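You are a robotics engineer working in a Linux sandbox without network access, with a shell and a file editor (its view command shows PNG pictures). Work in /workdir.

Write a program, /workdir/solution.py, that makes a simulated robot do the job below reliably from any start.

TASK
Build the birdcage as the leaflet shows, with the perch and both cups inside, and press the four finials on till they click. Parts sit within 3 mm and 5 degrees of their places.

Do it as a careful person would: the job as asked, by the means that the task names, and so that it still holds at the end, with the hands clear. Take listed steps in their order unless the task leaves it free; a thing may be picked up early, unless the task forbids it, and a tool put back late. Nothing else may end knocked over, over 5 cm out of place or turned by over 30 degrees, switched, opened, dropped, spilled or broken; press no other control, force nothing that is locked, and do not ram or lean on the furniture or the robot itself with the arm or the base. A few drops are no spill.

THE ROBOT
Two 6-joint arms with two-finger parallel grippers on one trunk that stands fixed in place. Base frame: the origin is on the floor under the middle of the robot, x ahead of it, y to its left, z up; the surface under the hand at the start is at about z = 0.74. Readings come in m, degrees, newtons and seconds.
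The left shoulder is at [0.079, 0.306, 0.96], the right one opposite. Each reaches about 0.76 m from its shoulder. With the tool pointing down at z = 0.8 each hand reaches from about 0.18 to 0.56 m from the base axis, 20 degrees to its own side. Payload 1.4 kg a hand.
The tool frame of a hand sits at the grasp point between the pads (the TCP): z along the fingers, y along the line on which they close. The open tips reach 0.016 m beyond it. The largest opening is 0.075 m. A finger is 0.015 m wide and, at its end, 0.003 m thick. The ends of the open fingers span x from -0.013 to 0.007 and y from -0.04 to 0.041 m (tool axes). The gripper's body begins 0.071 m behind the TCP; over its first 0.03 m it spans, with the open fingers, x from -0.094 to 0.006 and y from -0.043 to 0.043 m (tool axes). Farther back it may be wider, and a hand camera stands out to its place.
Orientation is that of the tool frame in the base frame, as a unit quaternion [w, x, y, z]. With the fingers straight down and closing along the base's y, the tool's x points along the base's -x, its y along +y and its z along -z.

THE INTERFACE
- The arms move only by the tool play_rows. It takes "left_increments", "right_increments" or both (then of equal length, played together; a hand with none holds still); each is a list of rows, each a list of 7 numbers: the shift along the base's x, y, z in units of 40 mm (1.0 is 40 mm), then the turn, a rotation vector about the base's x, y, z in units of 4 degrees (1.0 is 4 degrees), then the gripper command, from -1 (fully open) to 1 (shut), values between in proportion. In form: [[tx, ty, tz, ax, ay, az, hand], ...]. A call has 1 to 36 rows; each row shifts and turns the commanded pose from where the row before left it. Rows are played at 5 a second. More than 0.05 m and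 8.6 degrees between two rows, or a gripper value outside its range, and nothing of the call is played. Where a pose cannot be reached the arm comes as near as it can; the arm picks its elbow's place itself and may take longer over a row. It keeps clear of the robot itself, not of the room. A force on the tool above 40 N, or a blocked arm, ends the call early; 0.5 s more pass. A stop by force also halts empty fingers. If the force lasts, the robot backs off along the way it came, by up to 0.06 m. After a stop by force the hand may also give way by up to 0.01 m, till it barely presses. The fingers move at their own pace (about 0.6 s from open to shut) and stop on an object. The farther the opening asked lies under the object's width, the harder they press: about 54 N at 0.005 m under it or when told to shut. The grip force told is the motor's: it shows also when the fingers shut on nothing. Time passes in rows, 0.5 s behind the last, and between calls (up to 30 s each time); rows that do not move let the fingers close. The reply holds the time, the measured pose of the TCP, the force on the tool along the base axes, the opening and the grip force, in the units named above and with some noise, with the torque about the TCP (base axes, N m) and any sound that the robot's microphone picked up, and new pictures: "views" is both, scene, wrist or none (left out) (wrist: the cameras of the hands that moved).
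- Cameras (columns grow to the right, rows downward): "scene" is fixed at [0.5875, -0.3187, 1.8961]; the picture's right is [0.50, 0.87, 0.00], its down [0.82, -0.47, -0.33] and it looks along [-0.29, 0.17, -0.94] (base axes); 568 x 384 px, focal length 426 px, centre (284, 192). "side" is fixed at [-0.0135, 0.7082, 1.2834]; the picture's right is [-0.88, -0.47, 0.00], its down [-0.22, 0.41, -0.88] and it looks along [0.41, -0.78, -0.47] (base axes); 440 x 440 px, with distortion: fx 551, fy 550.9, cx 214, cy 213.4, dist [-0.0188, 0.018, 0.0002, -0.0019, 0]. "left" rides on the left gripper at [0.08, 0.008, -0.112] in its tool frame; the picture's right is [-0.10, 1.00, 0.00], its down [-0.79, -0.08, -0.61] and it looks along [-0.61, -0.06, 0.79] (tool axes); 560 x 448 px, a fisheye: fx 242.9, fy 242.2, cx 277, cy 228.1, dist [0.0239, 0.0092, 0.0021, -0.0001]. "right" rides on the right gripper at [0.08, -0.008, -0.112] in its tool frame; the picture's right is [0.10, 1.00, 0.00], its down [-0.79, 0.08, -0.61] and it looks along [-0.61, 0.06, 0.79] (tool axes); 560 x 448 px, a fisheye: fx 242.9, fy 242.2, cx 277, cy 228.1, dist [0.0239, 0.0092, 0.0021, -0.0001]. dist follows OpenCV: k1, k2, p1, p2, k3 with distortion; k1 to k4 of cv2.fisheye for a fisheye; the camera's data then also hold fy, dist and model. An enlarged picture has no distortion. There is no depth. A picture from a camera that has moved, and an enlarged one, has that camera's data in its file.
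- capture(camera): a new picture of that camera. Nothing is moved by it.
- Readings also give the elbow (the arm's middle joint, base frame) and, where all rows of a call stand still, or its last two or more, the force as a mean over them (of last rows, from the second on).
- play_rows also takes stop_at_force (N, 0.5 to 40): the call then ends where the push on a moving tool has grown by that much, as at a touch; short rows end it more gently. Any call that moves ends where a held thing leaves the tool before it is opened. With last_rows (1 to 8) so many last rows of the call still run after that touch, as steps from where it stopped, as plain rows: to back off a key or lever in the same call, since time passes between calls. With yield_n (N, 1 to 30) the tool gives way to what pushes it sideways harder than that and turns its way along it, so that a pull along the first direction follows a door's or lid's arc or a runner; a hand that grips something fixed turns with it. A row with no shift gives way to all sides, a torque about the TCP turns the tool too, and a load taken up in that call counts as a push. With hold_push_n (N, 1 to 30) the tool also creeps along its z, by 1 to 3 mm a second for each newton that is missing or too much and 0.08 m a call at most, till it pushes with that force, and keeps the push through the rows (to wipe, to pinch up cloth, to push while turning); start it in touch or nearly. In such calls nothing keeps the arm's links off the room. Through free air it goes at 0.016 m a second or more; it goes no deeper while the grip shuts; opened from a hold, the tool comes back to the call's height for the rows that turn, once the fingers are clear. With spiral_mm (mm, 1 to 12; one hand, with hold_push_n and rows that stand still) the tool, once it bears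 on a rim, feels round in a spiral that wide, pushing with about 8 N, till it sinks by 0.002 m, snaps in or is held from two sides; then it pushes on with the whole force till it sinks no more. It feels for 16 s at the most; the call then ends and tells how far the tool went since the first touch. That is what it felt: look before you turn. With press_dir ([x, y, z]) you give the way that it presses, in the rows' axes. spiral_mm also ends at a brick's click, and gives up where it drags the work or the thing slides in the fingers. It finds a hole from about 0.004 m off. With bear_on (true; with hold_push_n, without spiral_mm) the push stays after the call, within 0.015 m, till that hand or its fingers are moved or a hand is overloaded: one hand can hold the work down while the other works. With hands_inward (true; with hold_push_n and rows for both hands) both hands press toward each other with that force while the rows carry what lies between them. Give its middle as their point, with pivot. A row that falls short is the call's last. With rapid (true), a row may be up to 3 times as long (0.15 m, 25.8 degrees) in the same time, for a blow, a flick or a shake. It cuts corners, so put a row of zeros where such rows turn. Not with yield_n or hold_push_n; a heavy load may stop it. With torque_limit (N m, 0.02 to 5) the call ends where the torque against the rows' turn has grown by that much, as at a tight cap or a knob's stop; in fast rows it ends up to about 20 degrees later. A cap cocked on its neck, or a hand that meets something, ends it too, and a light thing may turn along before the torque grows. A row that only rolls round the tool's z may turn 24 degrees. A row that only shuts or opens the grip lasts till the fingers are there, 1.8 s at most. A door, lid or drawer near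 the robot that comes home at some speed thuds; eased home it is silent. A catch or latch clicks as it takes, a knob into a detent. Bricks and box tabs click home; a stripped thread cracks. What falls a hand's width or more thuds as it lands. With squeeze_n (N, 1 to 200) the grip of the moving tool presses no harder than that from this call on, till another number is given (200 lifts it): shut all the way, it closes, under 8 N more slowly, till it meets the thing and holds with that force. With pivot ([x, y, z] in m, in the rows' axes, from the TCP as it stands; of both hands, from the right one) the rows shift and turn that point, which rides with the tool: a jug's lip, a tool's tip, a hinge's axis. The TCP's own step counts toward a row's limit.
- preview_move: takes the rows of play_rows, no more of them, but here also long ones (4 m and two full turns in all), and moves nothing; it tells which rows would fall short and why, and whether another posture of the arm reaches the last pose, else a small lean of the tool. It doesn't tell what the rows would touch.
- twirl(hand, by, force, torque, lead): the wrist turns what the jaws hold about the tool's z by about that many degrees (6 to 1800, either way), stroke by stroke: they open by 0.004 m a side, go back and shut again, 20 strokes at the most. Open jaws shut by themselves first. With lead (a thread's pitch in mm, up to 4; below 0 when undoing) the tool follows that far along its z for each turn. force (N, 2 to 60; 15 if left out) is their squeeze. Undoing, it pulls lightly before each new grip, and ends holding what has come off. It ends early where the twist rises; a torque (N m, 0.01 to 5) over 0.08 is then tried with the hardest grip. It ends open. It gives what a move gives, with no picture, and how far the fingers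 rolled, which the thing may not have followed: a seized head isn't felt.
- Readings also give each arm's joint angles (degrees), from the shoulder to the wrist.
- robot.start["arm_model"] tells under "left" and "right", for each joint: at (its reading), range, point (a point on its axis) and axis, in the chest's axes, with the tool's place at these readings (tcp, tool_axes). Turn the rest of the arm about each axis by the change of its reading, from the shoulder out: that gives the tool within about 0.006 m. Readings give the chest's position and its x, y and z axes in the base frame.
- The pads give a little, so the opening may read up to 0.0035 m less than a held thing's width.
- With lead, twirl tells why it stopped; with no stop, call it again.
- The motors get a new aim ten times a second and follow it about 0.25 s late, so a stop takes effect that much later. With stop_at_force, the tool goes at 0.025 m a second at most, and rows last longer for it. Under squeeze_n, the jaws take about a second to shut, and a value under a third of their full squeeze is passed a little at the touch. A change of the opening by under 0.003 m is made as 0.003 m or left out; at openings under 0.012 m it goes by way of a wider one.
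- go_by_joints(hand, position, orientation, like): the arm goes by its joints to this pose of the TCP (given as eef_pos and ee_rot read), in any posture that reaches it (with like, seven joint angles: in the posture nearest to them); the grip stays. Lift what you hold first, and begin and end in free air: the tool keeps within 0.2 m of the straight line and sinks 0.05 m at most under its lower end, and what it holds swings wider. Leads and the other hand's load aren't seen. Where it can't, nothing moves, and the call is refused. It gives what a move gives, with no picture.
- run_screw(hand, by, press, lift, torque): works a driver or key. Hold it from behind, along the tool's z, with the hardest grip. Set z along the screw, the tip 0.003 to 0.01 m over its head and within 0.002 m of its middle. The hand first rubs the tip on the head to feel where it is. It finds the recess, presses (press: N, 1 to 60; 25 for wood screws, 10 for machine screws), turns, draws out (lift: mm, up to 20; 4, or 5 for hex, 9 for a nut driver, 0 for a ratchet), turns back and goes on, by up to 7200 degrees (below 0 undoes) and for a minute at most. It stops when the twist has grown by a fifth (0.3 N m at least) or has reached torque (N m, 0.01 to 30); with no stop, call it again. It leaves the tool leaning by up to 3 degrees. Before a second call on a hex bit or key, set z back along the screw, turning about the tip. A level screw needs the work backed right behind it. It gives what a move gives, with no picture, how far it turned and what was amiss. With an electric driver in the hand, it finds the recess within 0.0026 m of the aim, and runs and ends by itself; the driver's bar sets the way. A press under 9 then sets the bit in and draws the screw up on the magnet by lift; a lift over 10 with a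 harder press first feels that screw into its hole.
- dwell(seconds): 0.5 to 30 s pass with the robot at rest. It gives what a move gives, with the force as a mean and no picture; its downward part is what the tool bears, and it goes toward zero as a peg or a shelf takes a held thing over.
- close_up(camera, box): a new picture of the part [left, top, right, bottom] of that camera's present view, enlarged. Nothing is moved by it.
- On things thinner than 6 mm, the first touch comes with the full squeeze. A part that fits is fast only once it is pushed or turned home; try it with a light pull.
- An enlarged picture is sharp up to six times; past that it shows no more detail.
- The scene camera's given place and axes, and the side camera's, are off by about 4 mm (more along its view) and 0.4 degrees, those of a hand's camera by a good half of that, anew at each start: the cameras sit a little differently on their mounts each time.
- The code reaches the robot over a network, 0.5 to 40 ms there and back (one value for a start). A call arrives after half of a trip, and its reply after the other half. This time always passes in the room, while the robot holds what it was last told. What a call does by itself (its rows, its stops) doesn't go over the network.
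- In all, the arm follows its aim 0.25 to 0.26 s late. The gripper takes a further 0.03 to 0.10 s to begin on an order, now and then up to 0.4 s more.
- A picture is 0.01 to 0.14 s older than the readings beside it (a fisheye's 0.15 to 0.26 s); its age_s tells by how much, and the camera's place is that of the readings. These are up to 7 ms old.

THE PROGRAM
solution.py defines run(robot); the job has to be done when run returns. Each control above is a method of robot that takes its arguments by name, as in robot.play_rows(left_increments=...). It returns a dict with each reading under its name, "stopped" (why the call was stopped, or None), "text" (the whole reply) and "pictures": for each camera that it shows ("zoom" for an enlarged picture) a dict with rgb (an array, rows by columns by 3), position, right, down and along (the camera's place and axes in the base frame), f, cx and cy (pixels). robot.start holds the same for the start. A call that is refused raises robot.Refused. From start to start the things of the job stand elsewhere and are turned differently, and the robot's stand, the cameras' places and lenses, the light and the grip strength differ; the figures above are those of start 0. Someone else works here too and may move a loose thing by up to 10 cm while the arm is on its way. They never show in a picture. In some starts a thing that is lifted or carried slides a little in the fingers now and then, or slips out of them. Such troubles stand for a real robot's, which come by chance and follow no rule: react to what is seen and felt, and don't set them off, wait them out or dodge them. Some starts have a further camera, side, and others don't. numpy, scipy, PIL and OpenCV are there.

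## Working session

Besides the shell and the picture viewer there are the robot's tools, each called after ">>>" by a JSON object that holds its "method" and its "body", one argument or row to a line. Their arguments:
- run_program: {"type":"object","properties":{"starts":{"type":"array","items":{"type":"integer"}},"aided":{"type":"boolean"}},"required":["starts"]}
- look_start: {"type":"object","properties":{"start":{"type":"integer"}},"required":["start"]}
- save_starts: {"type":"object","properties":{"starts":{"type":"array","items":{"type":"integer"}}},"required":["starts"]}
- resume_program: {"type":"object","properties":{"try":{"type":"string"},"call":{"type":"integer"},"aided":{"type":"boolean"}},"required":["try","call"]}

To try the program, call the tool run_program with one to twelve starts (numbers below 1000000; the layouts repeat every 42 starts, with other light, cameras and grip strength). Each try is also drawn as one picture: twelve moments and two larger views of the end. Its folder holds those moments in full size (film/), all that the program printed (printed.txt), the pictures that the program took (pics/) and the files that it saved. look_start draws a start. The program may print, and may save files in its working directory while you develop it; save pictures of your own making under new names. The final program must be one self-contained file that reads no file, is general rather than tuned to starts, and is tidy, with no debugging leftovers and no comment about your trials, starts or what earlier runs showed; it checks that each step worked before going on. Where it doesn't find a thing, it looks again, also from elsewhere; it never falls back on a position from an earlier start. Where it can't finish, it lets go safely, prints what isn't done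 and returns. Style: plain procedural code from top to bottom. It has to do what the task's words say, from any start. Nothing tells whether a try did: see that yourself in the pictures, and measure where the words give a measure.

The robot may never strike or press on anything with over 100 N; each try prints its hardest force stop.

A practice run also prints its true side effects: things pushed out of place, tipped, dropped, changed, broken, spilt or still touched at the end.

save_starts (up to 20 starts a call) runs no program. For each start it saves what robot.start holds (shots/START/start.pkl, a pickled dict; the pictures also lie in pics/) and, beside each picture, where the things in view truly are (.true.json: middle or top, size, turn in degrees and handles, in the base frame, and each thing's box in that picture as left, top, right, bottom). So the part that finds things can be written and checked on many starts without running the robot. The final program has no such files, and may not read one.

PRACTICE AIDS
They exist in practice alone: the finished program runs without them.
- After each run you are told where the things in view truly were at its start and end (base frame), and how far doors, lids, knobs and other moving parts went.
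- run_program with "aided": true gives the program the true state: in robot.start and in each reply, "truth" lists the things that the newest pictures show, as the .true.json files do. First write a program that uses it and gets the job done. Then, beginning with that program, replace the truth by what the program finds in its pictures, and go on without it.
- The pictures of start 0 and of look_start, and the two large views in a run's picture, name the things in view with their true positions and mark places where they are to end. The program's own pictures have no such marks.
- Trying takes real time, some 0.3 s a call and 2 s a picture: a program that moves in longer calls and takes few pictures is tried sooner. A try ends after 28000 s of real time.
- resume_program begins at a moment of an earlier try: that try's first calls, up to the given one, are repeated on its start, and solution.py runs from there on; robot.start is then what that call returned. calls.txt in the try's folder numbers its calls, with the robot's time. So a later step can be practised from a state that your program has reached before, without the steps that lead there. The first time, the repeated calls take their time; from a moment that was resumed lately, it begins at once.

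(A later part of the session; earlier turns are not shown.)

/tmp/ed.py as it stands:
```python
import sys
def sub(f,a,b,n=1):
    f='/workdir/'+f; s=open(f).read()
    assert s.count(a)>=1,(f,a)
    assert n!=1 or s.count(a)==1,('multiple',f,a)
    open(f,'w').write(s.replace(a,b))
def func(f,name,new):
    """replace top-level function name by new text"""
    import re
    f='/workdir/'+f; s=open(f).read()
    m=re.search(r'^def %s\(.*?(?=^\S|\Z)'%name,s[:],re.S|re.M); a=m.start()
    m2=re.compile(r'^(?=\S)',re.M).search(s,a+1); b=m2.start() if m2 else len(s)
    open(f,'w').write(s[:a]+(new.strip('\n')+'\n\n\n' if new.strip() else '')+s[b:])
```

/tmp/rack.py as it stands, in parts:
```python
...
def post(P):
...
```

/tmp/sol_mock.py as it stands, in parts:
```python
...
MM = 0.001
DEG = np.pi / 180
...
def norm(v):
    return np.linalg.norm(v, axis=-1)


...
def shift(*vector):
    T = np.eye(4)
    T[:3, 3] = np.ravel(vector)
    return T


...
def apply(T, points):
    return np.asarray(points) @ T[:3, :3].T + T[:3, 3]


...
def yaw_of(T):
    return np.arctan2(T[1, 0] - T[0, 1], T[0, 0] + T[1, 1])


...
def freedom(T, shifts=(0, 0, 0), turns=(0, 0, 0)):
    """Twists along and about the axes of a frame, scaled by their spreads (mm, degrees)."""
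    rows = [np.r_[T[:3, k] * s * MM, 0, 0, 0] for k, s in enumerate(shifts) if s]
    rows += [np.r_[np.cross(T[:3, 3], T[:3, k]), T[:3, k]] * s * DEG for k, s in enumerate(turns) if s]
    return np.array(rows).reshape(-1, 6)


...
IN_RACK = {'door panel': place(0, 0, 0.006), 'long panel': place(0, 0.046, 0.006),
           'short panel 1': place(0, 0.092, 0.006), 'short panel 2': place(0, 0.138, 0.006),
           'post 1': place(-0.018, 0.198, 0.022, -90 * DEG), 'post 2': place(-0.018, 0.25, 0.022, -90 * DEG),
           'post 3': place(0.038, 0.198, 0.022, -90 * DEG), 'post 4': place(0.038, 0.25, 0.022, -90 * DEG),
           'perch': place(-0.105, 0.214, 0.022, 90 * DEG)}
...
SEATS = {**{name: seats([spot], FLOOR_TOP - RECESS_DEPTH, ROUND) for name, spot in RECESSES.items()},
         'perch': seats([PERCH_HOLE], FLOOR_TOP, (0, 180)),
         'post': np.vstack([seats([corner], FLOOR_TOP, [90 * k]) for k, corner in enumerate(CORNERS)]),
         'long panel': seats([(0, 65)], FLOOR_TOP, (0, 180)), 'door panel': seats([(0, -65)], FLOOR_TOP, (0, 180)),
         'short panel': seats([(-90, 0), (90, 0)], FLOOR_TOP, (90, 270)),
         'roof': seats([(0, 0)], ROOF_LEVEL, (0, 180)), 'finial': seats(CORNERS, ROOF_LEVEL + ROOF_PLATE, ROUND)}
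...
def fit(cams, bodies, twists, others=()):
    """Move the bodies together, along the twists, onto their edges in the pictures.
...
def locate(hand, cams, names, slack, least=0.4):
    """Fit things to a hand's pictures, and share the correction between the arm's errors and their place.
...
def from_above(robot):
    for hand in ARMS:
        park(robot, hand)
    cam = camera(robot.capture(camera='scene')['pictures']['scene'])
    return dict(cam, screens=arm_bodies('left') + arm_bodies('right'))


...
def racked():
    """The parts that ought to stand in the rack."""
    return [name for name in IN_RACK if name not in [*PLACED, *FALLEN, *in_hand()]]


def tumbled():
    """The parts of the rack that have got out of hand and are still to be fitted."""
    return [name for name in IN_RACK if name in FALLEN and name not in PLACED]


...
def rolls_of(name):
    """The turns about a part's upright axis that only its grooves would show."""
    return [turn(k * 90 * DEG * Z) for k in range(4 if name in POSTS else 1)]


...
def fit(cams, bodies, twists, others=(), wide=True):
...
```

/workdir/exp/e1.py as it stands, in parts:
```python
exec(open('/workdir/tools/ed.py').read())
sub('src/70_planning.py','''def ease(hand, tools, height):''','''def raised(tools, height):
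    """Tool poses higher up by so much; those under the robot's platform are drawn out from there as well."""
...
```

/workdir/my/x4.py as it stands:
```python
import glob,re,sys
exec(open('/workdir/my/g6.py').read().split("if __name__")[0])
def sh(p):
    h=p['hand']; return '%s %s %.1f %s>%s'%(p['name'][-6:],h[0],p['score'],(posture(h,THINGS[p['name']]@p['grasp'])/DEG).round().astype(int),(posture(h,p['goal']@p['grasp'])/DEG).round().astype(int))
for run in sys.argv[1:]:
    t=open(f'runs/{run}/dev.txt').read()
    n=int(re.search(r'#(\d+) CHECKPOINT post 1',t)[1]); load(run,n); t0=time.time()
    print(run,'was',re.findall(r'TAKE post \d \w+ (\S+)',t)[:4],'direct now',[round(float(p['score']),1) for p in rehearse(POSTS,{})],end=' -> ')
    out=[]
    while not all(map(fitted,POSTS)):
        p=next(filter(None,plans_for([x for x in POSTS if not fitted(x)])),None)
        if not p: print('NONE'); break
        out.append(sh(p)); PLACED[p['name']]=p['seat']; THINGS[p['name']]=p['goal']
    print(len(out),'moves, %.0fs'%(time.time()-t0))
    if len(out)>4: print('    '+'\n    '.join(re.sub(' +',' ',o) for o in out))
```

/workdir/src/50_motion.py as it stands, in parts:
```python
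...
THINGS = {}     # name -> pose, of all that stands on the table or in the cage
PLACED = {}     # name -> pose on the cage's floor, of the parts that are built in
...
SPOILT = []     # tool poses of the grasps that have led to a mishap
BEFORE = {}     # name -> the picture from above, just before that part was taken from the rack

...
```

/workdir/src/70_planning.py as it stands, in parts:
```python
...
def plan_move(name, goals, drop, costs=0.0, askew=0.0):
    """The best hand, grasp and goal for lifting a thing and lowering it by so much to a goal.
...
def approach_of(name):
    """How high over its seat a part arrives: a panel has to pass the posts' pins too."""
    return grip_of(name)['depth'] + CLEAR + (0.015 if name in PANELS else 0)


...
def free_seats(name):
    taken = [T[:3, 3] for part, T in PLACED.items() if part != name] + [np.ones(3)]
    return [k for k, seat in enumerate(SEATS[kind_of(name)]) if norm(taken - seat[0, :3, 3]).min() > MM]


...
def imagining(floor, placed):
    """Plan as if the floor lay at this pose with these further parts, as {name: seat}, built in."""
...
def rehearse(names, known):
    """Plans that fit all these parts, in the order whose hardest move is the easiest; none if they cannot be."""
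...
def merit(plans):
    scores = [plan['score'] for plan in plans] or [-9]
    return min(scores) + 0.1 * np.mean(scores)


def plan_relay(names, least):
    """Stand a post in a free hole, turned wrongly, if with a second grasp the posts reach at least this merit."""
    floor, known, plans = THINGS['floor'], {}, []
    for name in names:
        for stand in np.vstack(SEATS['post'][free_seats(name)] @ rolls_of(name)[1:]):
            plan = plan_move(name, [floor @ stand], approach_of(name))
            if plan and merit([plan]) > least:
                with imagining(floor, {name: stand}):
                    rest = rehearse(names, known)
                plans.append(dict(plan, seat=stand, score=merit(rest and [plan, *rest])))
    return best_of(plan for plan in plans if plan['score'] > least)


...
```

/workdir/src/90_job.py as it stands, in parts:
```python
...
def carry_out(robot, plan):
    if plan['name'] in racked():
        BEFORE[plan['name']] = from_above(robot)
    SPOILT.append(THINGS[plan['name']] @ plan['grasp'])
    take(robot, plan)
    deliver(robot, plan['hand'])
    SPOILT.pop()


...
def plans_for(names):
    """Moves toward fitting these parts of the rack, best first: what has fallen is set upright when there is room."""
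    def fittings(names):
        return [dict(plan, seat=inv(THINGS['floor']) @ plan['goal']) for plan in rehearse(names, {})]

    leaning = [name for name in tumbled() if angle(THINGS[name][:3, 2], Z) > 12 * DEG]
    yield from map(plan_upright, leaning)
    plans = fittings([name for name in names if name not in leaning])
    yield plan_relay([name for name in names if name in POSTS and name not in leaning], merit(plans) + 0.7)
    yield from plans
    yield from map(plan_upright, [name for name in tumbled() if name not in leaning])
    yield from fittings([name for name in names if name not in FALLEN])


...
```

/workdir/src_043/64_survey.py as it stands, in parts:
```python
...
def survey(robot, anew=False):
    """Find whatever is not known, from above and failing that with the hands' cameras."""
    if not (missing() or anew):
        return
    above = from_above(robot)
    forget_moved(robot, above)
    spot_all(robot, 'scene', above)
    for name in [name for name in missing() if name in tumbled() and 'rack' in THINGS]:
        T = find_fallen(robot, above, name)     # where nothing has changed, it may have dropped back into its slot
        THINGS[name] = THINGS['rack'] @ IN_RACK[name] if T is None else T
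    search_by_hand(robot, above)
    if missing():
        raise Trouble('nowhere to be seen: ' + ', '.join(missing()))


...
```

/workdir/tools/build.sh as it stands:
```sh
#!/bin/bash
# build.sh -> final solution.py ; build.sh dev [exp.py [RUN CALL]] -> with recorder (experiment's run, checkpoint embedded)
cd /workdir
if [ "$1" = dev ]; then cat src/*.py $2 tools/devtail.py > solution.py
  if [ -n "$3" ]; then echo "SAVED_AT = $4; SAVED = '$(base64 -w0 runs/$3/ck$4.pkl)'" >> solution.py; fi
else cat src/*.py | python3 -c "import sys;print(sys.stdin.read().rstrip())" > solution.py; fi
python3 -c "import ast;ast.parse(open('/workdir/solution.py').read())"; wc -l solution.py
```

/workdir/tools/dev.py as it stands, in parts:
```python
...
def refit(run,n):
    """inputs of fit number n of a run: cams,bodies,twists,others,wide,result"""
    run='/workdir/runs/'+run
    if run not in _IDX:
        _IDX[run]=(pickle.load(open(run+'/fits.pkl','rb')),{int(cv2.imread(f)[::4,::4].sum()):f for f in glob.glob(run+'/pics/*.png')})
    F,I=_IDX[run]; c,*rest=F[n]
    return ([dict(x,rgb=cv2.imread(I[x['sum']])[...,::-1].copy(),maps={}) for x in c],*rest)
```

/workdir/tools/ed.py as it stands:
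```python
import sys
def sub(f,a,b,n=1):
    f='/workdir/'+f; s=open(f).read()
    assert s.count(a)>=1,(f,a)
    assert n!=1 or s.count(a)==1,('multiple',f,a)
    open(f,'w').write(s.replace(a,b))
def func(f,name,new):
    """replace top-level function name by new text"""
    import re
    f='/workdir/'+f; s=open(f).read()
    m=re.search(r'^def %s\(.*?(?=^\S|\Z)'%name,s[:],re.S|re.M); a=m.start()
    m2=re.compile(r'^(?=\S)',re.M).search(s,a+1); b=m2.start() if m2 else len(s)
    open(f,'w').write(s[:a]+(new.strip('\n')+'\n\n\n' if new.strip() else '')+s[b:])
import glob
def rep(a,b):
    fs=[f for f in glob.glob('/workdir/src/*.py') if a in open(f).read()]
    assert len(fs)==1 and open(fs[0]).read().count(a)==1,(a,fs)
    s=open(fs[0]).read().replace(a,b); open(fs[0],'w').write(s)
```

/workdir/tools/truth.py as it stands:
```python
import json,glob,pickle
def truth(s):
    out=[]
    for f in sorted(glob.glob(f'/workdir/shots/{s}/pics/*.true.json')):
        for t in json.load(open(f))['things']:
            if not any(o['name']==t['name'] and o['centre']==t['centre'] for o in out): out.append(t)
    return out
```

```bash
cd /workdir && python3 - <<'EOF'
exec(open('/workdir/tools/ed.py').read())
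func('src/70_planning.py','plan_relay','''
def risk(plans):
    return sum((4 - plan['score']) ** 2 for plan in plans) if plans else np.inf


def plan_relay(names, limit):
    """Stand a post in a free hole, turned wrongly, if a second grasp brings the posts' risk under the limit."""
    floor, known, best = THINGS['floor'], {}, None
    for name in names if limit > 0 else []:
        for stand in np.vstack(SEATS['post'][free_seats(name)] @ rolls_of(name)[1:]):
            plan = plan_move(name, [floor @ stand], approach_of(name))
            if plan and risk([plan]) < limit:
                with imagining(floor, {name: stand}):
                    total = risk([plan]) + risk(rehearse(names, known))
                if total < limit:
                    best, limit = dict(plan, seat=stand), total
    return best
''')
rep('merit(plans) + 0.7)','risk(plans) - 0.75)')
EOF
(OMP_NUM_THREADS=1 python3 my/x4.py 048_start172 048_start214 048_start224 029_start182 > /tmp/a.txt 2>&1 &  OMP_NUM_THREADS=1 python3 my/x4.py 028_start125 024_start103 030_start131 041_start150 043_start153 030_start132 024_start106 > /tmp/b.txt 2>&1; wait); cat /tmp/a.txt /tmp/b.txt; grep -n "def refit" -A14 tools/dev.py
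```

```text
048_start172 was ['2.47', '3.99', '3.30', '3.07'] direct now [2.5, 4.0, 3.3, 3.1] -> 6 moves, 56s
    post 3 l 4.0 [-11 36 81 48 2 -7]>[-63 22 103 42 -7 30]
    post 4 l 4.0 [-4 30 92 39 1 0]>[-45 44 68 54 13 -40]
    post 3 r 4.0 [ 60 13 114 43 6 -29]>[21 25 98 47 -3 22]
    post 4 r 4.0 [38 35 82 50 -8 38]>[ 39 -11 139 42 12 -48]
    post 2 l 3.6 [ -7 29 93 61 19 -94]>[-45 44 68 54 13 -40]
    post 1 l 4.0 [-12 29 93 49 1 -8]>[-62 26 96 53 8 -57]
048_start214 was ['0.90', '3.20', '3.57', '3.31'] direct now [0.9, 4.0, 3.2, 2.4] -> 6 moves, 52s
    post 3 l 4.0 [-11 36 82 48 2 -7]>[-63 25 98 44 -8 30]
    post 4 l 3.9 [-4 26 99 30 1 0]>[-47 44 68 50 17 -41]
    post 3 r 4.0 [ 56 12 116 43 7 -32]>[18 25 98 46 -2 19]
    post 4 r 4.0 [36 35 83 48 -8 35]>[ 34 -11 139 43 14 -54]
    post 2 l 3.5 [-10 29 93 63 24 -97]>[-47 44 68 50 17 -41]
    post 1 l 4.0 [-12 28 93 48 1 -8]>[-61 29 91 55 8 -58]
048_start224 was ['1.97', '2.91', '3.99', '2.87'] direct now [2.0, 4.0, 2.9, 2.9] -> 6 moves, 51s
    post 3 l 4.0 [-11 38 79 51 2 -9]>[-61 22 102 44 -8 28]
    post 1 l 3.9 [-13 19 110 29 5 -10]>[-45 42 72 50 17 -42]
    post 1 r 4.0 [37 37 80 52 -9 36]>[ 37 -9 137 43 12 -52]
    post 3 r 4.0 [ 58 14 113 45 6 -32]>[21 27 95 49 -3 20]
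    post 2 l 3.4 [ -9 32 89 66 24 -98]>[-45 42 72 50 17 -42]
    post 4 l 4.0 [-4 37 81 50 1 -2]>[-62 25 98 52 13 -61]
029_start182 was ['2.69', '1.71', '3.08', '3.67'] direct now [2.7, 1.4, 4.0, 3.1] -> 6 moves, 46s
    post 3 l 4.0 [-11 38 79 51 2 -8]>[-61 23 101 45 -8 29]
    post 1 l 3.9 [-13 18 110 29 4 -10]>[-45 42 72 50 17 -41]
    post 1 r 4.0 [37 37 80 52 -9 37]>[ 37 -9 138 43 12 -52]
    post 3 r 4.0 [ 58 14 113 45 6 -31]>[20 27 96 49 -3 21]
    post 2 l 3.4 [ -9 31 91 65 24 -98]>[-45 42 72 50 17 -41]
    post 4 l 4.0 [-4 37 81 50 0 -2]>[-62 25 98 52 12 -60]
028_start125 was ['4.00', '2.95', '3.90', '3.07'] direct now [4.0, 3.0, 3.9, 3.2] -> 5 moves, 55s
    post 1 l 4.0 [-17 16 110 48 -8 76]>[-66 24 98 51 11 -63]
    post 1 r 4.0 [ 60 10 117 45 -9 60]>[ 24 20 104 49 9 -66]
    post 2 l 3.9 [ -8 15 111 52 16 -94]>[-48 43 67 56 12 -43]
    post 3 l 3.2 [ 0 28 99 50 -19 -86]>[-84 49 64 62 22 99]
    post 4 l 4.0 [-6 25 97 45 2 -2]>[-66 24 98 51 11 -63]
024_start103 was ['3.25', '2.85', '3.83', '3.96'] direct now [3.0, 2.8, 0.8, 3.9] -> 6 moves, 52s
    post 3 l 4.0 [-4 36 84 47 1 -3]>[-63 35 84 49 -10 27]
    post 4 l 4.0 [ 3 36 84 46 -1 4]>[-38 40 75 54 12 -34]
    post 3 r 4.0 [ 52 0 128 40 6 -40]>[29 29 91 47 -6 26]
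    post 4 r 4.0 [ 45 40 74 48 -15 41]>[ 47 -6 135 33 13 -43]
    post 1 l 4.0 [-5 28 95 48 1 -3]>[-55 17 110 50 12 -52]
    post 2 l 3.5 [ 0 32 88 65 20 -88]>[-38 40 75 54 12 -34]
030_start131 was ['3.15', '3.09', '4.00', '2.75'] direct now [3.3, 3.1, 4.0, 3.3] -> 5 moves, 43s
    post 3 l 4.0 [-5 36 82 49 2 -6]>[-66 39 76 53 -6 21]
    post 3 r 4.0 [ 47 -1 130 43 8 -38]>[26 30 90 50 -3 30]
    post 1 l 3.3 [ -4 28 94 58 -14 84]>[-67 43 68 64 14 -68]
    post 2 l 3.6 [ 0 29 92 61 20 -92]>[-40 39 77 51 13 -40]
    post 4 l 4.0 [ 2 36 83 49 1 0]>[-58 17 108 48 13 -59]
041_start150 was ['3.57', '3.29', '3.99', '4.00'] direct now [3.7, 3.3, 4.0, 4.0] -> 4 moves, 23s
043_start153 was ['3.51', '3.68', '2.92', '3.99'] direct now [3.5, 3.7, 4.0, 3.9] -> 4 moves, 18s
030_start132 was ['3.38', '3.91', '3.99', '4.00'] direct now [3.4, 3.9, 4.0, 4.0] -> 4 moves, 20s
024_start106 was ['3.34', '3.88', '3.96', '3.96'] direct now [3.3, 3.9, 4.0, 4.0] -> 4 moves, 18s
17:def refit(run,n):
18-    """inputs of fit number n of a run: cams,bodies,twists,others,wide,result"""
19-    run='/workdir/runs/'+run
20-    if run not in _IDX:
21-        _IDX[run]=(pickle.load(open(run+'/fits.pkl','rb')),{int(cv2.imread(f)[::4,::4].sum()):f for f in glob.glob(run+'/pics/*.png')})
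22-    F,I=_IDX[run]; c,*rest=F[n]
23-    return ([dict(x,rgb=cv2.imread(I[x['sum']])[...,::-1].copy(),maps={}) for x in c],*rest)
```

```bash
cd /workdir && python3 - <<'EOF'
exec(open('/workdir/tools/ed.py').read())
rep('''    if plan['name'] in racked():
        BEFORE[plan['name']] = from_above(robot)
''','''    if plan['name'] in [*racked(), *PLACED]:
        BEFORE[plan['name']] = dict(from_above(robot), slot=THINGS[plan['name']])
''')
rep('''if name in tumbled() and 'rack' in THINGS]:''','''if name in tumbled()]:''')
rep('''THINGS['rack'] @ IN_RACK[name] if T is None else T''','''BEFORE[name]['slot'] if T is None else T''')
rep('''the picture from above, just before that part was taken from the rack''','''the picture from above and the part's pose, just before it was drawn from its slot''')
EOF
cat > my/x5.py <<'EOF'
import re,sys
exec(open('/workdir/tools/dev.py').read())
for run in sys.argv[1:]:
    t=open(f'runs/{run}/dev.txt').read()
    for a,b in re.findall(r'TAKE post.*\n(?:.*(?:PATH|!!).*\n)*.*fit (\d+) locate.*\n(?:.*(?:PATH|!!).*\n)*.*fit (\d+) locate',t)[:4]:
        c1,b1,t1,o1,_,f1=refit(run,int(a)); c2,b2,t2,o2,_,f2=refit(run,int(b))
        if len(b2)>1: continue
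        group=b2+[x for x in o2 if any(norm((x[1]-y[1])[:3,3])<.006 and len(x[0]['edges'])==len(y[0]['edges']) for y in b1)]
        rest=[x for x in o2 if not any(x is y for y in group)]
        f=fit(c2,group,freedom(b2[0][1]@shift(0,0,.1),(1.3,1.3,1),(.3,.3,.5)),rest)
        p=apply(b2[0][1],(0,0,.108))
        print(run,b,'alone %.2f n%d'%(f2['share'],f2['count']),((apply(f2['move'],p)-p)/MM).round(1),round(yaw_of(f2['move'])/DEG,1),'| group %.2f'%f['share'],((apply(f['move'],p)-p)/MM).round(1),round(yaw_of(f['move'])/DEG,1))
EOF
python3 my/x5.py 048_start172 048_start224 043_start152 043_start162; tools/build.sh dev; cat tools/mockall.sh; tools/mockall.sh 4 14 5 9 2>&1 | cut -c1-220
```

```text
048_start172 217 alone 0.36 n42 [ 0.3 -0.1 -0.1] 0.4 | group 0.65 [-1.1  0.4  1.4] -0.2
048_start172 243 alone 0.65 n110 [ 0.7 -1.3  0.1] 1.6 | group 0.63 [-0.4 -1.1  0.8] -0.1
048_start172 261 alone 0.67 n231 [0.  1.9 0.7] -0.4 | group 0.61 [-0.4  0.6  1.7] -0.3
048_start172 275 alone 0.75 n123 [-0.8  1.4  0. ] 0.8 | group 0.73 [-0.7  1.1  1. ] -0.2
048_start224 236 alone 0.26 n33 [ 2.5 -0.1 -0.1] -0.5 | group 0.62 [-0.1 -0.2 -0.8] 0.1
048_start224 326 alone 0.64 n124 [2.6 0.8 0.7] -4.0 | group 0.62 [1. 1. 1.] 0.1
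048_start224 358 alone 0.81 n178 [0.5 0.7 0.5] 0.7 | group 0.63 [0.2 0.7 0.9] 0.1
048_start224 381 alone 0.64 n116 [-0.1  1.1 -0.1] 0.8 | group 0.74 [ 0.2  1.8 -1. ] 0.2
043_start152 212 alone 0.41 n107 [ 0.6 -1.8 -0.4] -1.3 | group 0.68 [0.  0.2 0.3] 0.1
043_start152 238 alone 0.69 n125 [-1.3  0.  -0.1] 0.1 | group 0.66 [-1.1  1.4  0.6] 0.5
043_start152 258 alone 0.76 n231 [-0.3  0.8 -0.1] -1.4 | group 0.75 [-0.5 -0.4  0.5] -0.1
043_start152 281 alone 0.86 n182 [ 1.  -0.1  0.3] -0.7 | group 0.74 [0.5 0.  1. ] -0.0
043_start162 206 alone 0.87 n120 [-0.5  0.6 -0.4] 0.3 | group 0.77 [-0.4  1.1 -0.2] 0.2
043_start162 217 alone 0.75 n230 [-0.1  0.5  0.2] -1.3 | group 0.80 [-0.3 -0.8  0.6] -0.1
043_start162 228 alone 0.91 n179 [0.4 0.2 0. ] -0.1 | group 0.74 [-0.2  0.3  0.3] 0.0
043_start162 239 alone 0.93 n180 [-0.1  0.9  0. ] 0.2 | group 0.77 [-0.1  0.9  0. ] 0.1
2535 solution.py
#!/bin/bash
cd /workdir; export OMP_NUM_THREADS=1 OPENBLAS_NUM_THREADS=1
cp solution.py /tmp/sol_mock.py; cp tools/mock.py /tmp/mock_copy.py
echo ${@:-$(seq 0 41)} | tr ' ' '\n' | xargs -P2 -I{} sh -c 'python3 /tmp/mock_copy.py {} 2>&1 | tr "\n" " " | cut -c1-330; echo' | grep --line-buffered .
start 4: clock 995.1999999999956 calls 927 cpu 206 takes 26 [ 320. -100.  740.]/0 
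start 14: clock 955.199999999996 calls 876 cpu 214 takes 23 [ 320. -100.  740.]/0 
start 5: clock 903.5999999999964 calls 822 cpu 146 takes 23 [320. -60. 740.]/0 
start 9: clock 961.3999999999961 calls 857 cpu 188 takes 23 [ 320. -100.  740.]/0 
```

```bash
cd /workdir && ls && cp -r src src_049 && python3 tools/lint.py; wc -l solution.py src/*; diff -r src_043 src | head -400
```

```text
exp
final_036.py
final_044.py
my
pics
runs
shots
solution.py
src
src_017
src_019
src_021
src_023
src_024
src_026
src_027
src_028
src_029
src_033
src_035
src_039
src_040
src_041
src_043
start0
tools
unused top: []
grip_of shadows {'lift'}
feel_in shadows {'off'}
check_seat shadows {'off'}
fit UNDEFINED {'_sys'}
dump UNDEFINED {'pickle'}
checkpoint UNDEFINED {'pickle'}
restore UNDEFINED {'pickle', 'base64', 'SAVED_AT', 'SAVED'}
run UNDEFINED {'pickle', 'time', 'traceback'}
wake unused {'a'}
persist UNDEFINED {'traceback'}
free_path UNDEFINED {'pickle', 'time'}
line 2409 203
line 2410 163
line 2418 203
line 2427 216
line 2429 136
line 2431 202
line 2437 168
line 2453 176
line 2454 246
line 2457 220
line 2458 133
line 2469 221
line 2470 157
line 2471 130
line 2482 131
line 2486 135
line 2487 196
line 2495 131
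line 2501 194
line 2506 195
line 2521 223
line 2522 148
line 2525 168
line 2526 201
line 2529 122
line 2530 175
line 2531 128
line 2533 121
line 2534 211
triple blanks 0 ends "opening'], ARMS[h]['force']))\n"
  2535 solution.py
    84 src/10_geometry.py
    14 src/15_colours.py
    79 src/20_shapes.py
   199 src/25_parts.py
   128 src/30_arms.py
   250 src/40_vision.py
   210 src/50_motion.py
   116 src/55_looking.py
   197 src/60_survey.py
    99 src/62_fallen.py
    29 src/64_survey.py
   362 src/70_planning.py
   249 src/75_handling.py
   243 src/80_fitting.py
   133 src/90_job.py
  4927 total
diff -r src_043/50_motion.py src/50_motion.py
6c6
< FALLEN = set()  # names of the things that have got out of hand, and may lie any way up
---
> FALLEN = set()  # names of the things that have got out of hand or out of place, and may lie any way up
8c8
< BEFORE = {}     # name -> the picture from above, just before that part was taken from the rack
---
> BEFORE = {}     # name -> the picture from above and the part's pose, just before it was drawn from its slot
diff -r src_043/64_survey.py src/64_survey.py
10c10
<     for name in [name for name in missing() if name in tumbled() and 'rack' in THINGS]:
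---
>     for name in [name for name in missing() if name in tumbled()]:
12c12
<         THINGS[name] = THINGS['rack'] @ IN_RACK[name] if T is None else T
---
>         THINGS[name] = BEFORE[name]['slot'] if T is None else T
diff -r src_043/70_planning.py src/70_planning.py
45c45
<     """The same for the room round the hand."""
---
>     """The same for the room round the hand; its camera, which stands far out, should have more to the things."""
48c48,49
<     return np.where(room > 2.5 * MM, np.minimum(room / (8 * MM), 1), -9)
---
>     cramped = np.maximum(0.012 - gap(carried(tools, hand_balls(hand, opening)[-3:]), bodies[2:]), 0)
>     return np.where(room > 2.5 * MM, (np.minimum(room, 8 * MM) - cramped) / (8 * MM), -9)
88,89c89,90
<                 up = grip_of(name)['depth'] * Z
<                 total -= blindness(hand, shift(up) @ tools, goals[goal, :3, 3] + up / 3, obstacles(name)[1:])
---
>                 up, weight = grip_of(name)['depth'] * Z, 3 if name in IN_RACK else 1
>                 total -= weight * blindness(hand, shift(up) @ tools, goals[goal, :3, 3] + up / 3, obstacles(name)[1:])
127c128
<     taken = [T[:3, 3] for T in PLACED.values()] + [np.ones(3)]
---
>     taken = [T[:3, 3] for part, T in PLACED.items() if part != name] + [np.ones(3)]
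130a132,136
> def fitted(name):
>     """Whether a part is built in, and turned as it should be."""
>     return name in PLACED and np.isclose(SEATS[kind_of(name)], PLACED[name], atol=MM).all((2, 3)).any()
> 
> 
145c151
<     key = tuple((name, *free_seats(name)) for name in names)
---
>     key = tuple((name, round(yaw_of(THINGS[name]), 1), *free_seats(name)) for name in names)
148c154
<         firsts = [name for name in names if name in FALLEN] or names
---
>         firsts = [name for name in names if name in [*FALLEN, *PLACED]] or names
160a167,184
> 
> 
> def risk(plans):
>     return sum((4 - plan['score']) ** 2 for plan in plans) if plans else np.inf
> 
> 
> def plan_relay(names, limit):
>     """Stand a post in a free hole, turned wrongly, if a second grasp brings the posts' risk under the limit."""
>     floor, known, best = THINGS['floor'], {}, None
>     for name in names if limit > 0 else []:
>         for stand in np.vstack(SEATS['post'][free_seats(name)] @ rolls_of(name)[1:]):
>             plan = plan_move(name, [floor @ stand], approach_of(name))
>             if plan and risk([plan]) < limit:
>                 with imagining(floor, {name: stand}):
>                     total = risk([plan]) + risk(rehearse(names, known))
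>                 if total < limit:
>                     best, limit = dict(plan, seat=stand), total
>     return best
diff -r src_043/75_handling.py src/75_handling.py
73a74,82
> def cage():
>     return ['floor', *PLACED]
> 
> 
> def company(name):
>     """A thing and all that is joined to it, in the cage or in the rack."""
>     return next((group for group in (cage(), ['rack', *racked()]) if name in group), [name])
> 
> 
75,76c84,85
<     """Forget a thing that is not where it was, with what stands on it, so that it is looked for anew."""
<     for gone in cage() if name == 'floor' else ['rack', *racked()] if name in racked() else [name]:
---
>     """Forget a thing that is not where it was, with its company, so that it is looked for anew."""
>     for gone in company(name):
81,84d89
< def cage():
<     return ['floor', *PLACED]
< 
< 
124c129
<         see(robot, hand, [name] + [n for n in ['rack', *racked()] if name in racked() and n != name], 2.5)
---
>         see(robot, hand, company(name), 2.5)
132,133c137,138
<     else:
<         see(robot, hand, [name], 1.0, 0.25 if name in racked() else 0.4)
---
>     else:                               # a post alone shows too little of how it is turned
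>         see(robot, hand, company(name) if name in POSTS else [name], 1.0, 0.25 if name in IN_RACK else 0.4)
158a164,166
>     if name in PLACED:
>         del PLACED[name]
>         FALLEN.add(name)
207,208c215,217
<     else:
<         see(robot, hand, [name], 3)
---
>     elif not glance(robot, hand, [name], 3):
>         FALLEN.add(name)
>         lose(name)
237c246,247
<         let_go(robot, hand, load_pose(hand))        # it is stuck fast
---
>         FALLEN.add(arm['load'][0])      # it is stuck fast
>         let_go(robot, hand, load_pose(hand))
diff -r src_043/90_job.py src/90_job.py
26,27c26,27
<     if plan['name'] in racked():
<         BEFORE[plan['name']] = from_above(robot)
---
>     if plan['name'] in [*racked(), *PLACED]:
>         BEFORE[plan['name']] = dict(from_above(robot), slot=THINGS[plan['name']])
68c68,70
<     yield from fittings([name for name in names if name not in leaning])
---
>     plans = fittings([name for name in names if name not in leaning])
>     yield plan_relay([name for name in names if name in POSTS and name not in leaning], risk(plans) - 0.75)
>     yield from plans
75c77
<     names = [name for name in step if name not in PLACED]
---
>     names = [name for name in step if not fitted(name)]
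128c130
<         print(f'Given up: {trouble}. Not fitted:', ', '.join(name for name in sum(STEPS, []) if name not in PLACED))
---
>         print(f'Given up: {trouble}. Not fitted:', ', '.join(name for name in sum(STEPS, []) if not fitted(name)))
```

```bash
cd /workdir && tools/build.sh dev && wc -l solution.py && cat tools/build.sh && cat src/90_job.py
```

```text
2535 solution.py
2535 solution.py
#!/bin/bash
# build.sh -> final solution.py ; build.sh dev [exp.py [RUN CALL]] -> with recorder (experiment's run, checkpoint embedded)
cd /workdir
if [ "$1" = dev ]; then cat src/*.py $2 tools/devtail.py > solution.py
  if [ -n "$3" ]; then echo "SAVED_AT = $4; SAVED = '$(base64 -w0 runs/$3/ck$4.pkl)'" >> solution.py; fi
else cat src/*.py | python3 -c "import sys;print(sys.stdin.read().rstrip())" > solution.py; fi
python3 -c "import ast;ast.parse(open('/workdir/solution.py').read())"; wc -l solution.py
# ---------------------------------------------------------------- the job

STEPS = [CUPS, ['perch'], POSTS, PANELS[:3], ['door panel'], ['roof'], FINIALS]


def learn_arms(robot):
    rack = ['rack', *IN_RACK]
    for hand, sights in (('right', [['floor'], ['roof'], ['floor']]), ('left', [['floor'], rack, rack, ['floor']])):
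        park(robot, other(hand))
        calibrate(robot, hand, [(names, 2) for names in sights])


def deliver(robot, hand):
    """Bring a hand's load where its plan says; after three failures, back to where it came from."""
    plan = ARMS[hand]['plan']
    plan['tries'] += 1
    if plan['tries'] > 3:
        put_down(robot, hand, plan['start'])
    elif 'seat' in plan:
        fit_load(robot, hand, plan['seat'])
    else:
        put_down(robot, hand, plan['goal'])


def carry_out(robot, plan):
    if plan['name'] in [*racked(), *PLACED]:
        BEFORE[plan['name']] = dict(from_above(robot), slot=THINGS[plan['name']])
    SPOILT.append(THINGS[plan['name']] @ plan['grasp'])
    take(robot, plan)
    deliver(robot, plan['hand'])
    SPOILT.pop()


def lay_floor(robot, goal, moves):
    """One move toward laying the floor at its place, with the small parts standing clear; true when it is so."""
    names = [name for name in moves if moves[name] < 5 and awkward(name, goal)]
    plan = next(filter(None, (plan_aside(name, goal) for name in names)), None)
    if plan:
        moves[plan['name']] += 1
    elif norm(THINGS['floor'][:3, 3] - goal[:3, 3]) < 0.012 and angle(THINGS['floor'][:3, 0], goal[:3, 0]) < 6 * DEG:
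        return True
    else:
        survey(robot, anew=True)
        if any(moves[name] < 5 and awkward(name, goal) and name not in names for name in moves):
            return False
        plan = plan_floor(goal) or plan_pull(goal)
    if not plan:
        raise Trouble('the floor cannot be brought to its place')
    (pull_floor if 'hook' in plan else carry_out)(robot, plan)
    return False


def plan_small(name):
    """Fit a cup or a finial or, where that cannot be done from where it is, move it."""
    floor = THINGS['floor']
    goals = floor @ np.vstack(SEATS[kind_of(name)][free_seats(name)])
    plan = None if lies(name) else plan_move(name, goals, approach_of(name))
    return dict(plan, seat=inv(floor) @ plan['goal']) if plan else plan_aside(name, floor)


def plans_for(names):
    """Moves toward fitting these parts of the rack, best first: what has fallen is set upright when there is room."""
    def fittings(names):
        return [dict(plan, seat=inv(THINGS['floor']) @ plan['goal']) for plan in rehearse(names, {})]

    leaning = [name for name in tumbled() if angle(THINGS[name][:3, 2], Z) > 12 * DEG]
    yield from map(plan_upright, leaning)
    plans = fittings([name for name in names if name not in leaning])
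    yield plan_relay([name for name in names if name in POSTS and name not in leaning], risk(plans) - 0.75)
    yield from plans
    yield from map(plan_upright, [name for name in tumbled() if name not in leaning])
    yield from fittings([name for name in names if name not in FALLEN])


def add_one(robot, step):
    """One move toward fitting these parts; true when all of them are in."""
    names = [name for name in step if not fitted(name)]
    if not names:
        return True
    plans = plans_for(names) if names[0] in IN_RACK else map(plan_small, sorted(names, key=lies, reverse=True))
    plan = next(filter(None, plans), None)
    if not plan:
        raise Trouble('out of reach: ' + ', '.join(names))
    carry_out(robot, plan)
    return False


def persist(robot, action, *arguments):
    """Repeat an action till it gives a result; after a mishap, back off, look round and finish what was begun."""
    mishaps = 0
    for _ in range(40):
        try:
            for hand in ARMS if mishaps else []:
                draw_back(robot, hand)
            survey(robot)
            for hand in [hand for hand in ARMS if ARMS[hand]['load']]:
                deliver(robot, hand)
                survey(robot)
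            result = action(robot, *arguments)
            if result is not False:
                return result
            mishaps = 0
        except (Trouble, robot.Refused, np.linalg.LinAlgError) as trouble:
            mishaps += 1
            if mishaps > 6:
                raise Trouble(str(trouble))
    raise Trouble('the work makes no headway')


def withdraw(robot):
    """Put back whatever the hands still hold, and take them clear."""
    for hand, arm in ARMS.items():
        for _ in range(3):
            with contextlib.suppress(Trouble, robot.Refused):
                draw_back(robot, hand)
                if arm['load']:
                    set_down(robot, hand, arm['plan']['start'])
                park(robot, hand)
                break


def run(robot):
    wake(robot)
    try:
        persist(robot, learn_arms)
        persist(robot, lay_floor, work_place(), dict.fromkeys(FINIALS + CUPS, 0))
        for step in STEPS:
            persist(robot, add_one, step)
    except Exception as trouble:        # whatever it was, the hands are to end empty and clear
        print(f'Given up: {trouble}. Not fitted:', ', '.join(name for name in sum(STEPS, []) if not fitted(name)))
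    withdraw(robot)
```

>>> {"method": "run_program", "body": {
  "starts": [256,266,215,209]
}}

```text
start 256: the program ran to its end; ended at 1581 s after 1078 calls; force stops 0; side effects: none; picture: runs/049_start256/film.png
truly, at the start (base frame, m): cage floor middle [0.423, -0.155, 0.752], turned 10.0 degrees; grooved post middle [0.437, 0.271, 0.829], turned -90.0 degrees; grooved post middle [0.493, 0.271, 0.829], turned -90.0 degrees; grooved post middle [0.437, 0.219, 0.829], turned -90.0 degrees; grooved post middle [0.493, 0.219, 0.829], turned -90.0 degrees; perch middle [0.35, 0.235, 0.787], turned -90.0 degrees; seed cup middle [0.218, -0.148, 0.756], turned 140.0 degrees; water cup middle [0.582, -0.21, 0.756], turned -164.0 degrees; short panel middle [0.455, 0.159, 0.81], turned 0.0 degrees; short panel middle [0.455, 0.113, 0.81], turned 0.0 degrees; long plain panel middle [0.455, 0.067, 0.81], turned 0.0 degrees; door panel middle [0.455, 0.021, 0.81], turned 0.0 degrees; cage roof middle [0.515, -0.573, 0.78], turned 24.0 degrees; finial middle [0.434, -0.303, 0.749], turned 12.0 degrees; finial middle [0.318, -0.401, 0.749], turned 169.0 degrees; finial middle [0.297, -0.314, 0.749], turned 77.0 degrees
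truly, at the end (base frame, m): cage floor middle [0.322, -0.099, 0.752], turned 0.0 degrees; grooved post middle [0.413, -0.034, 0.831], turned -180.0 degrees; grooved post middle [0.232, -0.164, 0.831], turned 0.0 degrees; grooved post middle [0.232, -0.034, 0.831], turned -90.0 degrees; grooved post middle [0.413, -0.164, 0.831], turned 90.0 degrees; perch middle [0.322, -0.081, 0.789], turned 0.0 degrees; seed cup middle [0.272, -0.128, 0.772], turned 124.0 degrees; water cup middle [0.372, -0.127, 0.772], turned -165.0 degrees; short panel middle [0.233, -0.099, 0.828], turned -90.0 degrees; short panel middle [0.412, -0.099, 0.828], turned 90.0 degrees; long plain panel middle [0.323, -0.034, 0.828], turned 0.0 degrees; door panel middle [0.323, -0.164, 0.828], turned 0.0 degrees; cage roof middle [0.323, -0.099, 0.935], turned 180.0 degrees; finial middle [0.232, -0.034, 0.915], turned -25.0 degrees; finial middle [0.232, -0.164, 0.915], turned 153.0 degrees; finial middle [0.413, -0.034, 0.915], turned 179.0 degrees
clock 1581.1 calls 1078 cpu 529

start 266: the program ran to its end; ended at 1587 s after 1077 calls; force stops 0; side effects: none; picture: runs/049_start266/film.png
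truly, at the start (base frame, m): cage floor middle [0.438, -0.126, 0.752], turned -88.0 degrees; grooved post middle [0.437, 0.271, 0.829], turned -90.0 degrees; grooved post middle [0.493, 0.271, 0.829], turned -90.0 degrees; grooved post middle [0.437, 0.219, 0.829], turned -90.0 degrees; grooved post middle [0.493, 0.219, 0.829], turned -90.0 degrees; perch middle [0.35, 0.235, 0.787], turned -90.0 degrees; seed cup middle [0.561, -0.066, 0.756], turned 155.0 degrees; water cup middle [0.511, -0.358, 0.756], turned -50.0 degrees; short panel middle [0.455, 0.159, 0.81], turned 0.0 degrees; short panel middle [0.455, 0.113, 0.81], turned 0.0 degrees; long plain panel middle [0.455, 0.067, 0.81], turned 0.0 degrees; door panel middle [0.455, 0.021, 0.81], turned 0.0 degrees; cage roof middle [0.418, -0.582, 0.78], turned -51.0 degrees; finial middle [0.457, -0.298, 0.749], turned -84.0 degrees; finial middle [0.301, -0.142, 0.749], turned -83.0 degrees; finial middle [0.339, -0.275, 0.749], turned 25.0 degrees
truly, at the end (base frame, m): cage floor middle [0.326, -0.1, 0.752], turned -179.0 degrees; grooved post middle [0.416, -0.033, 0.831], turned -179.0 degrees; grooved post middle [0.235, -0.035, 0.831], turned -89.0 degrees; grooved post middle [0.236, -0.166, 0.831], turned -1.0 degrees; grooved post middle [0.417, -0.164, 0.831], turned 91.0 degrees; perch middle [0.326, -0.118, 0.789], turned 1.0 degrees; seed cup middle [0.376, -0.071, 0.772], turned 110.0 degrees; water cup middle [0.276, -0.072, 0.772], turned 101.0 degrees; short panel middle [0.236, -0.1, 0.828], turned -89.0 degrees; short panel middle [0.416, -0.099, 0.828], turned 90.0 degrees; long plain panel middle [0.327, -0.165, 0.828], turned 1.0 degrees; door panel middle [0.326, -0.035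, 0.828], turned 1.0 degrees; cage roof middle [0.326, -0.099, 0.935], turned 1.0 degrees; finial middle [0.236, -0.166, 0.915], turned -44.0 degrees; finial middle [0.417, -0.164, 0.915], turned 14.0 degrees; finial middle [0.416, -0.033, 0.915], turned 104.0 degrees
clock 1587.0 calls 1077 cpu 444

start 215: the program ran to its end; ended at 1564 s after 1048 calls; force stops 0; side effects: none; picture: runs/049_start215/film.png
truly, at the start (base frame, m): cage floor middle [0.489, -0.178, 0.752], turned 170.0 degrees; grooved post middle [0.437, 0.321, 0.829], turned -90.0 degrees; grooved post middle [0.493, 0.321, 0.829], turned -90.0 degrees; grooved post middle [0.437, 0.269, 0.829], turned -90.0 degrees; grooved post middle [0.493, 0.269, 0.829], turned -90.0 degrees; perch middle [0.35, 0.285, 0.787], turned -90.0 degrees; seed cup middle [0.454, -0.338, 0.756], turned -85.0 degrees; water cup middle [0.323, -0.087, 0.756], turned -3.0 degrees; short panel middle [0.455, 0.209, 0.81], turned 0.0 degrees; short panel middle [0.455, 0.163, 0.81], turned 0.0 degrees; long plain panel middle [0.455, 0.117, 0.81], turned 0.0 degrees; door panel middle [0.455, 0.071, 0.81], turned 0.0 degrees; cage roof middle [0.411, -0.567, 0.78], turned -178.0 degrees; finial middle [0.266, -0.167, 0.749], turned 113.0 degrees; finial middle [0.328, -0.252, 0.749], turned 158.0 degrees; finial middle [0.497, 0.018, 0.749], turned -30.0 degrees
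truly, at the end (base frame, m): cage floor middle [0.309, -0.06, 0.752], turned 0.0 degrees; grooved post middle [0.399, 0.006, 0.831], turned -180.0 degrees; grooved post middle [0.219, 0.005, 0.831], turned -90.0 degrees; grooved post middle [0.22, -0.126, 0.831], turned 0.0 degrees; grooved post middle [0.4, -0.125, 0.831], turned 90.0 degrees; perch middle [0.309, -0.042, 0.789], turned -180.0 degrees; seed cup middle [0.259, -0.088, 0.772], turned 33.0 degrees; water cup middle [0.36, -0.087, 0.772], turned 88.0 degrees; short panel middle [0.22, -0.061, 0.828], turned -90.0 degrees; short panel middle [0.4, -0.06, 0.828], turned -90.0 degrees; long plain panel middle [0.31, 0.005, 0.828], turned 0.0 degrees; door panel middle [0.31, -0.125, 0.828], turned 0.0 degrees; cage roof middle [0.31, -0.06, 0.934], turned -180.0 degrees; finial middle [0.219, 0.005, 0.915], turned -61.0 degrees; finial middle [0.399, 0.006, 0.915], turned 175.0 degrees; finial middle [0.4, -0.125, 0.915], turned 70.0 degrees
clock 1564.1 calls 1048 cpu 461

start 209: the program ran to its end; ended at 1640 s after 1156 calls; force stops 0; side effects: none; picture: runs/049_start209/film.png
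truly, at the start (base frame, m): cage floor middle [0.373, -0.141, 0.752], turned -93.0 degrees; grooved post middle [0.387, 0.271, 0.829], turned -90.0 degrees; grooved post middle [0.443, 0.271, 0.829], turned -90.0 degrees; grooved post middle [0.387, 0.219, 0.829], turned -90.0 degrees; grooved post middle [0.443, 0.219, 0.829], turned -90.0 degrees; perch middle [0.3, 0.235, 0.787], turned -90.0 degrees; seed cup middle [0.463, -0.338, 0.756], turned 103.0 degrees; water cup middle [0.225, -0.156, 0.756], turned 139.0 degrees; short panel middle [0.405, 0.159, 0.81], turned 0.0 degrees; short panel middle [0.405, 0.113, 0.81], turned 0.0 degrees; long plain panel middle [0.405, 0.067, 0.81], turned 0.0 degrees; door panel middle [0.405, 0.021, 0.81], turned 0.0 degrees; cage roof middle [0.35, -0.519, 0.78], turned -152.0 degrees; finial middle [0.537, -0.193, 0.749], turned 36.0 degrees; finial middle [0.368, -0.367, 0.749], turned 79.0 degrees; finial middle [0.522, -0.034, 0.749], turned -105.0 degrees
truly, at the end (base frame, m): cage floor middle [0.327, -0.101, 0.752], turned 180.0 degrees; grooved post middle [0.418, -0.037, 0.831], turned 179.0 degrees; grooved post middle [0.238, -0.036, 0.831], turned -90.0 degrees; grooved post middle [0.237, -0.165, 0.831], turned 0.0 degrees; grooved post middle [0.417, -0.167, 0.831], turned 90.0 degrees; perch middle [0.327, -0.119, 0.789], turned 0.0 degrees; seed cup middle [0.377, -0.074, 0.772], turned 29.0 degrees; water cup middle [0.278, -0.073, 0.772], turned 114.0 degrees; short panel middle [0.237, -0.1, 0.828], turned -90.0 degrees; short panel middle [0.417, -0.102, 0.828], turned 90.0 degrees; long plain panel middle [0.327, -0.166, 0.828], turned 0.0 degrees; door panel middle [0.327, -0.036, 0.828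], turned 0.0 degrees; cage roof middle [0.328, -0.101, 0.934], turned -1.0 degrees; finial middle [0.417, -0.167, 0.915], turned -165.0 degrees; finial middle [0.238, -0.036, 0.915], turned -1.0 degrees; finial middle [0.418, -0.037, 0.915], turned 41.0 degrees
clock 1640.0 calls 1156 cpu 502
```

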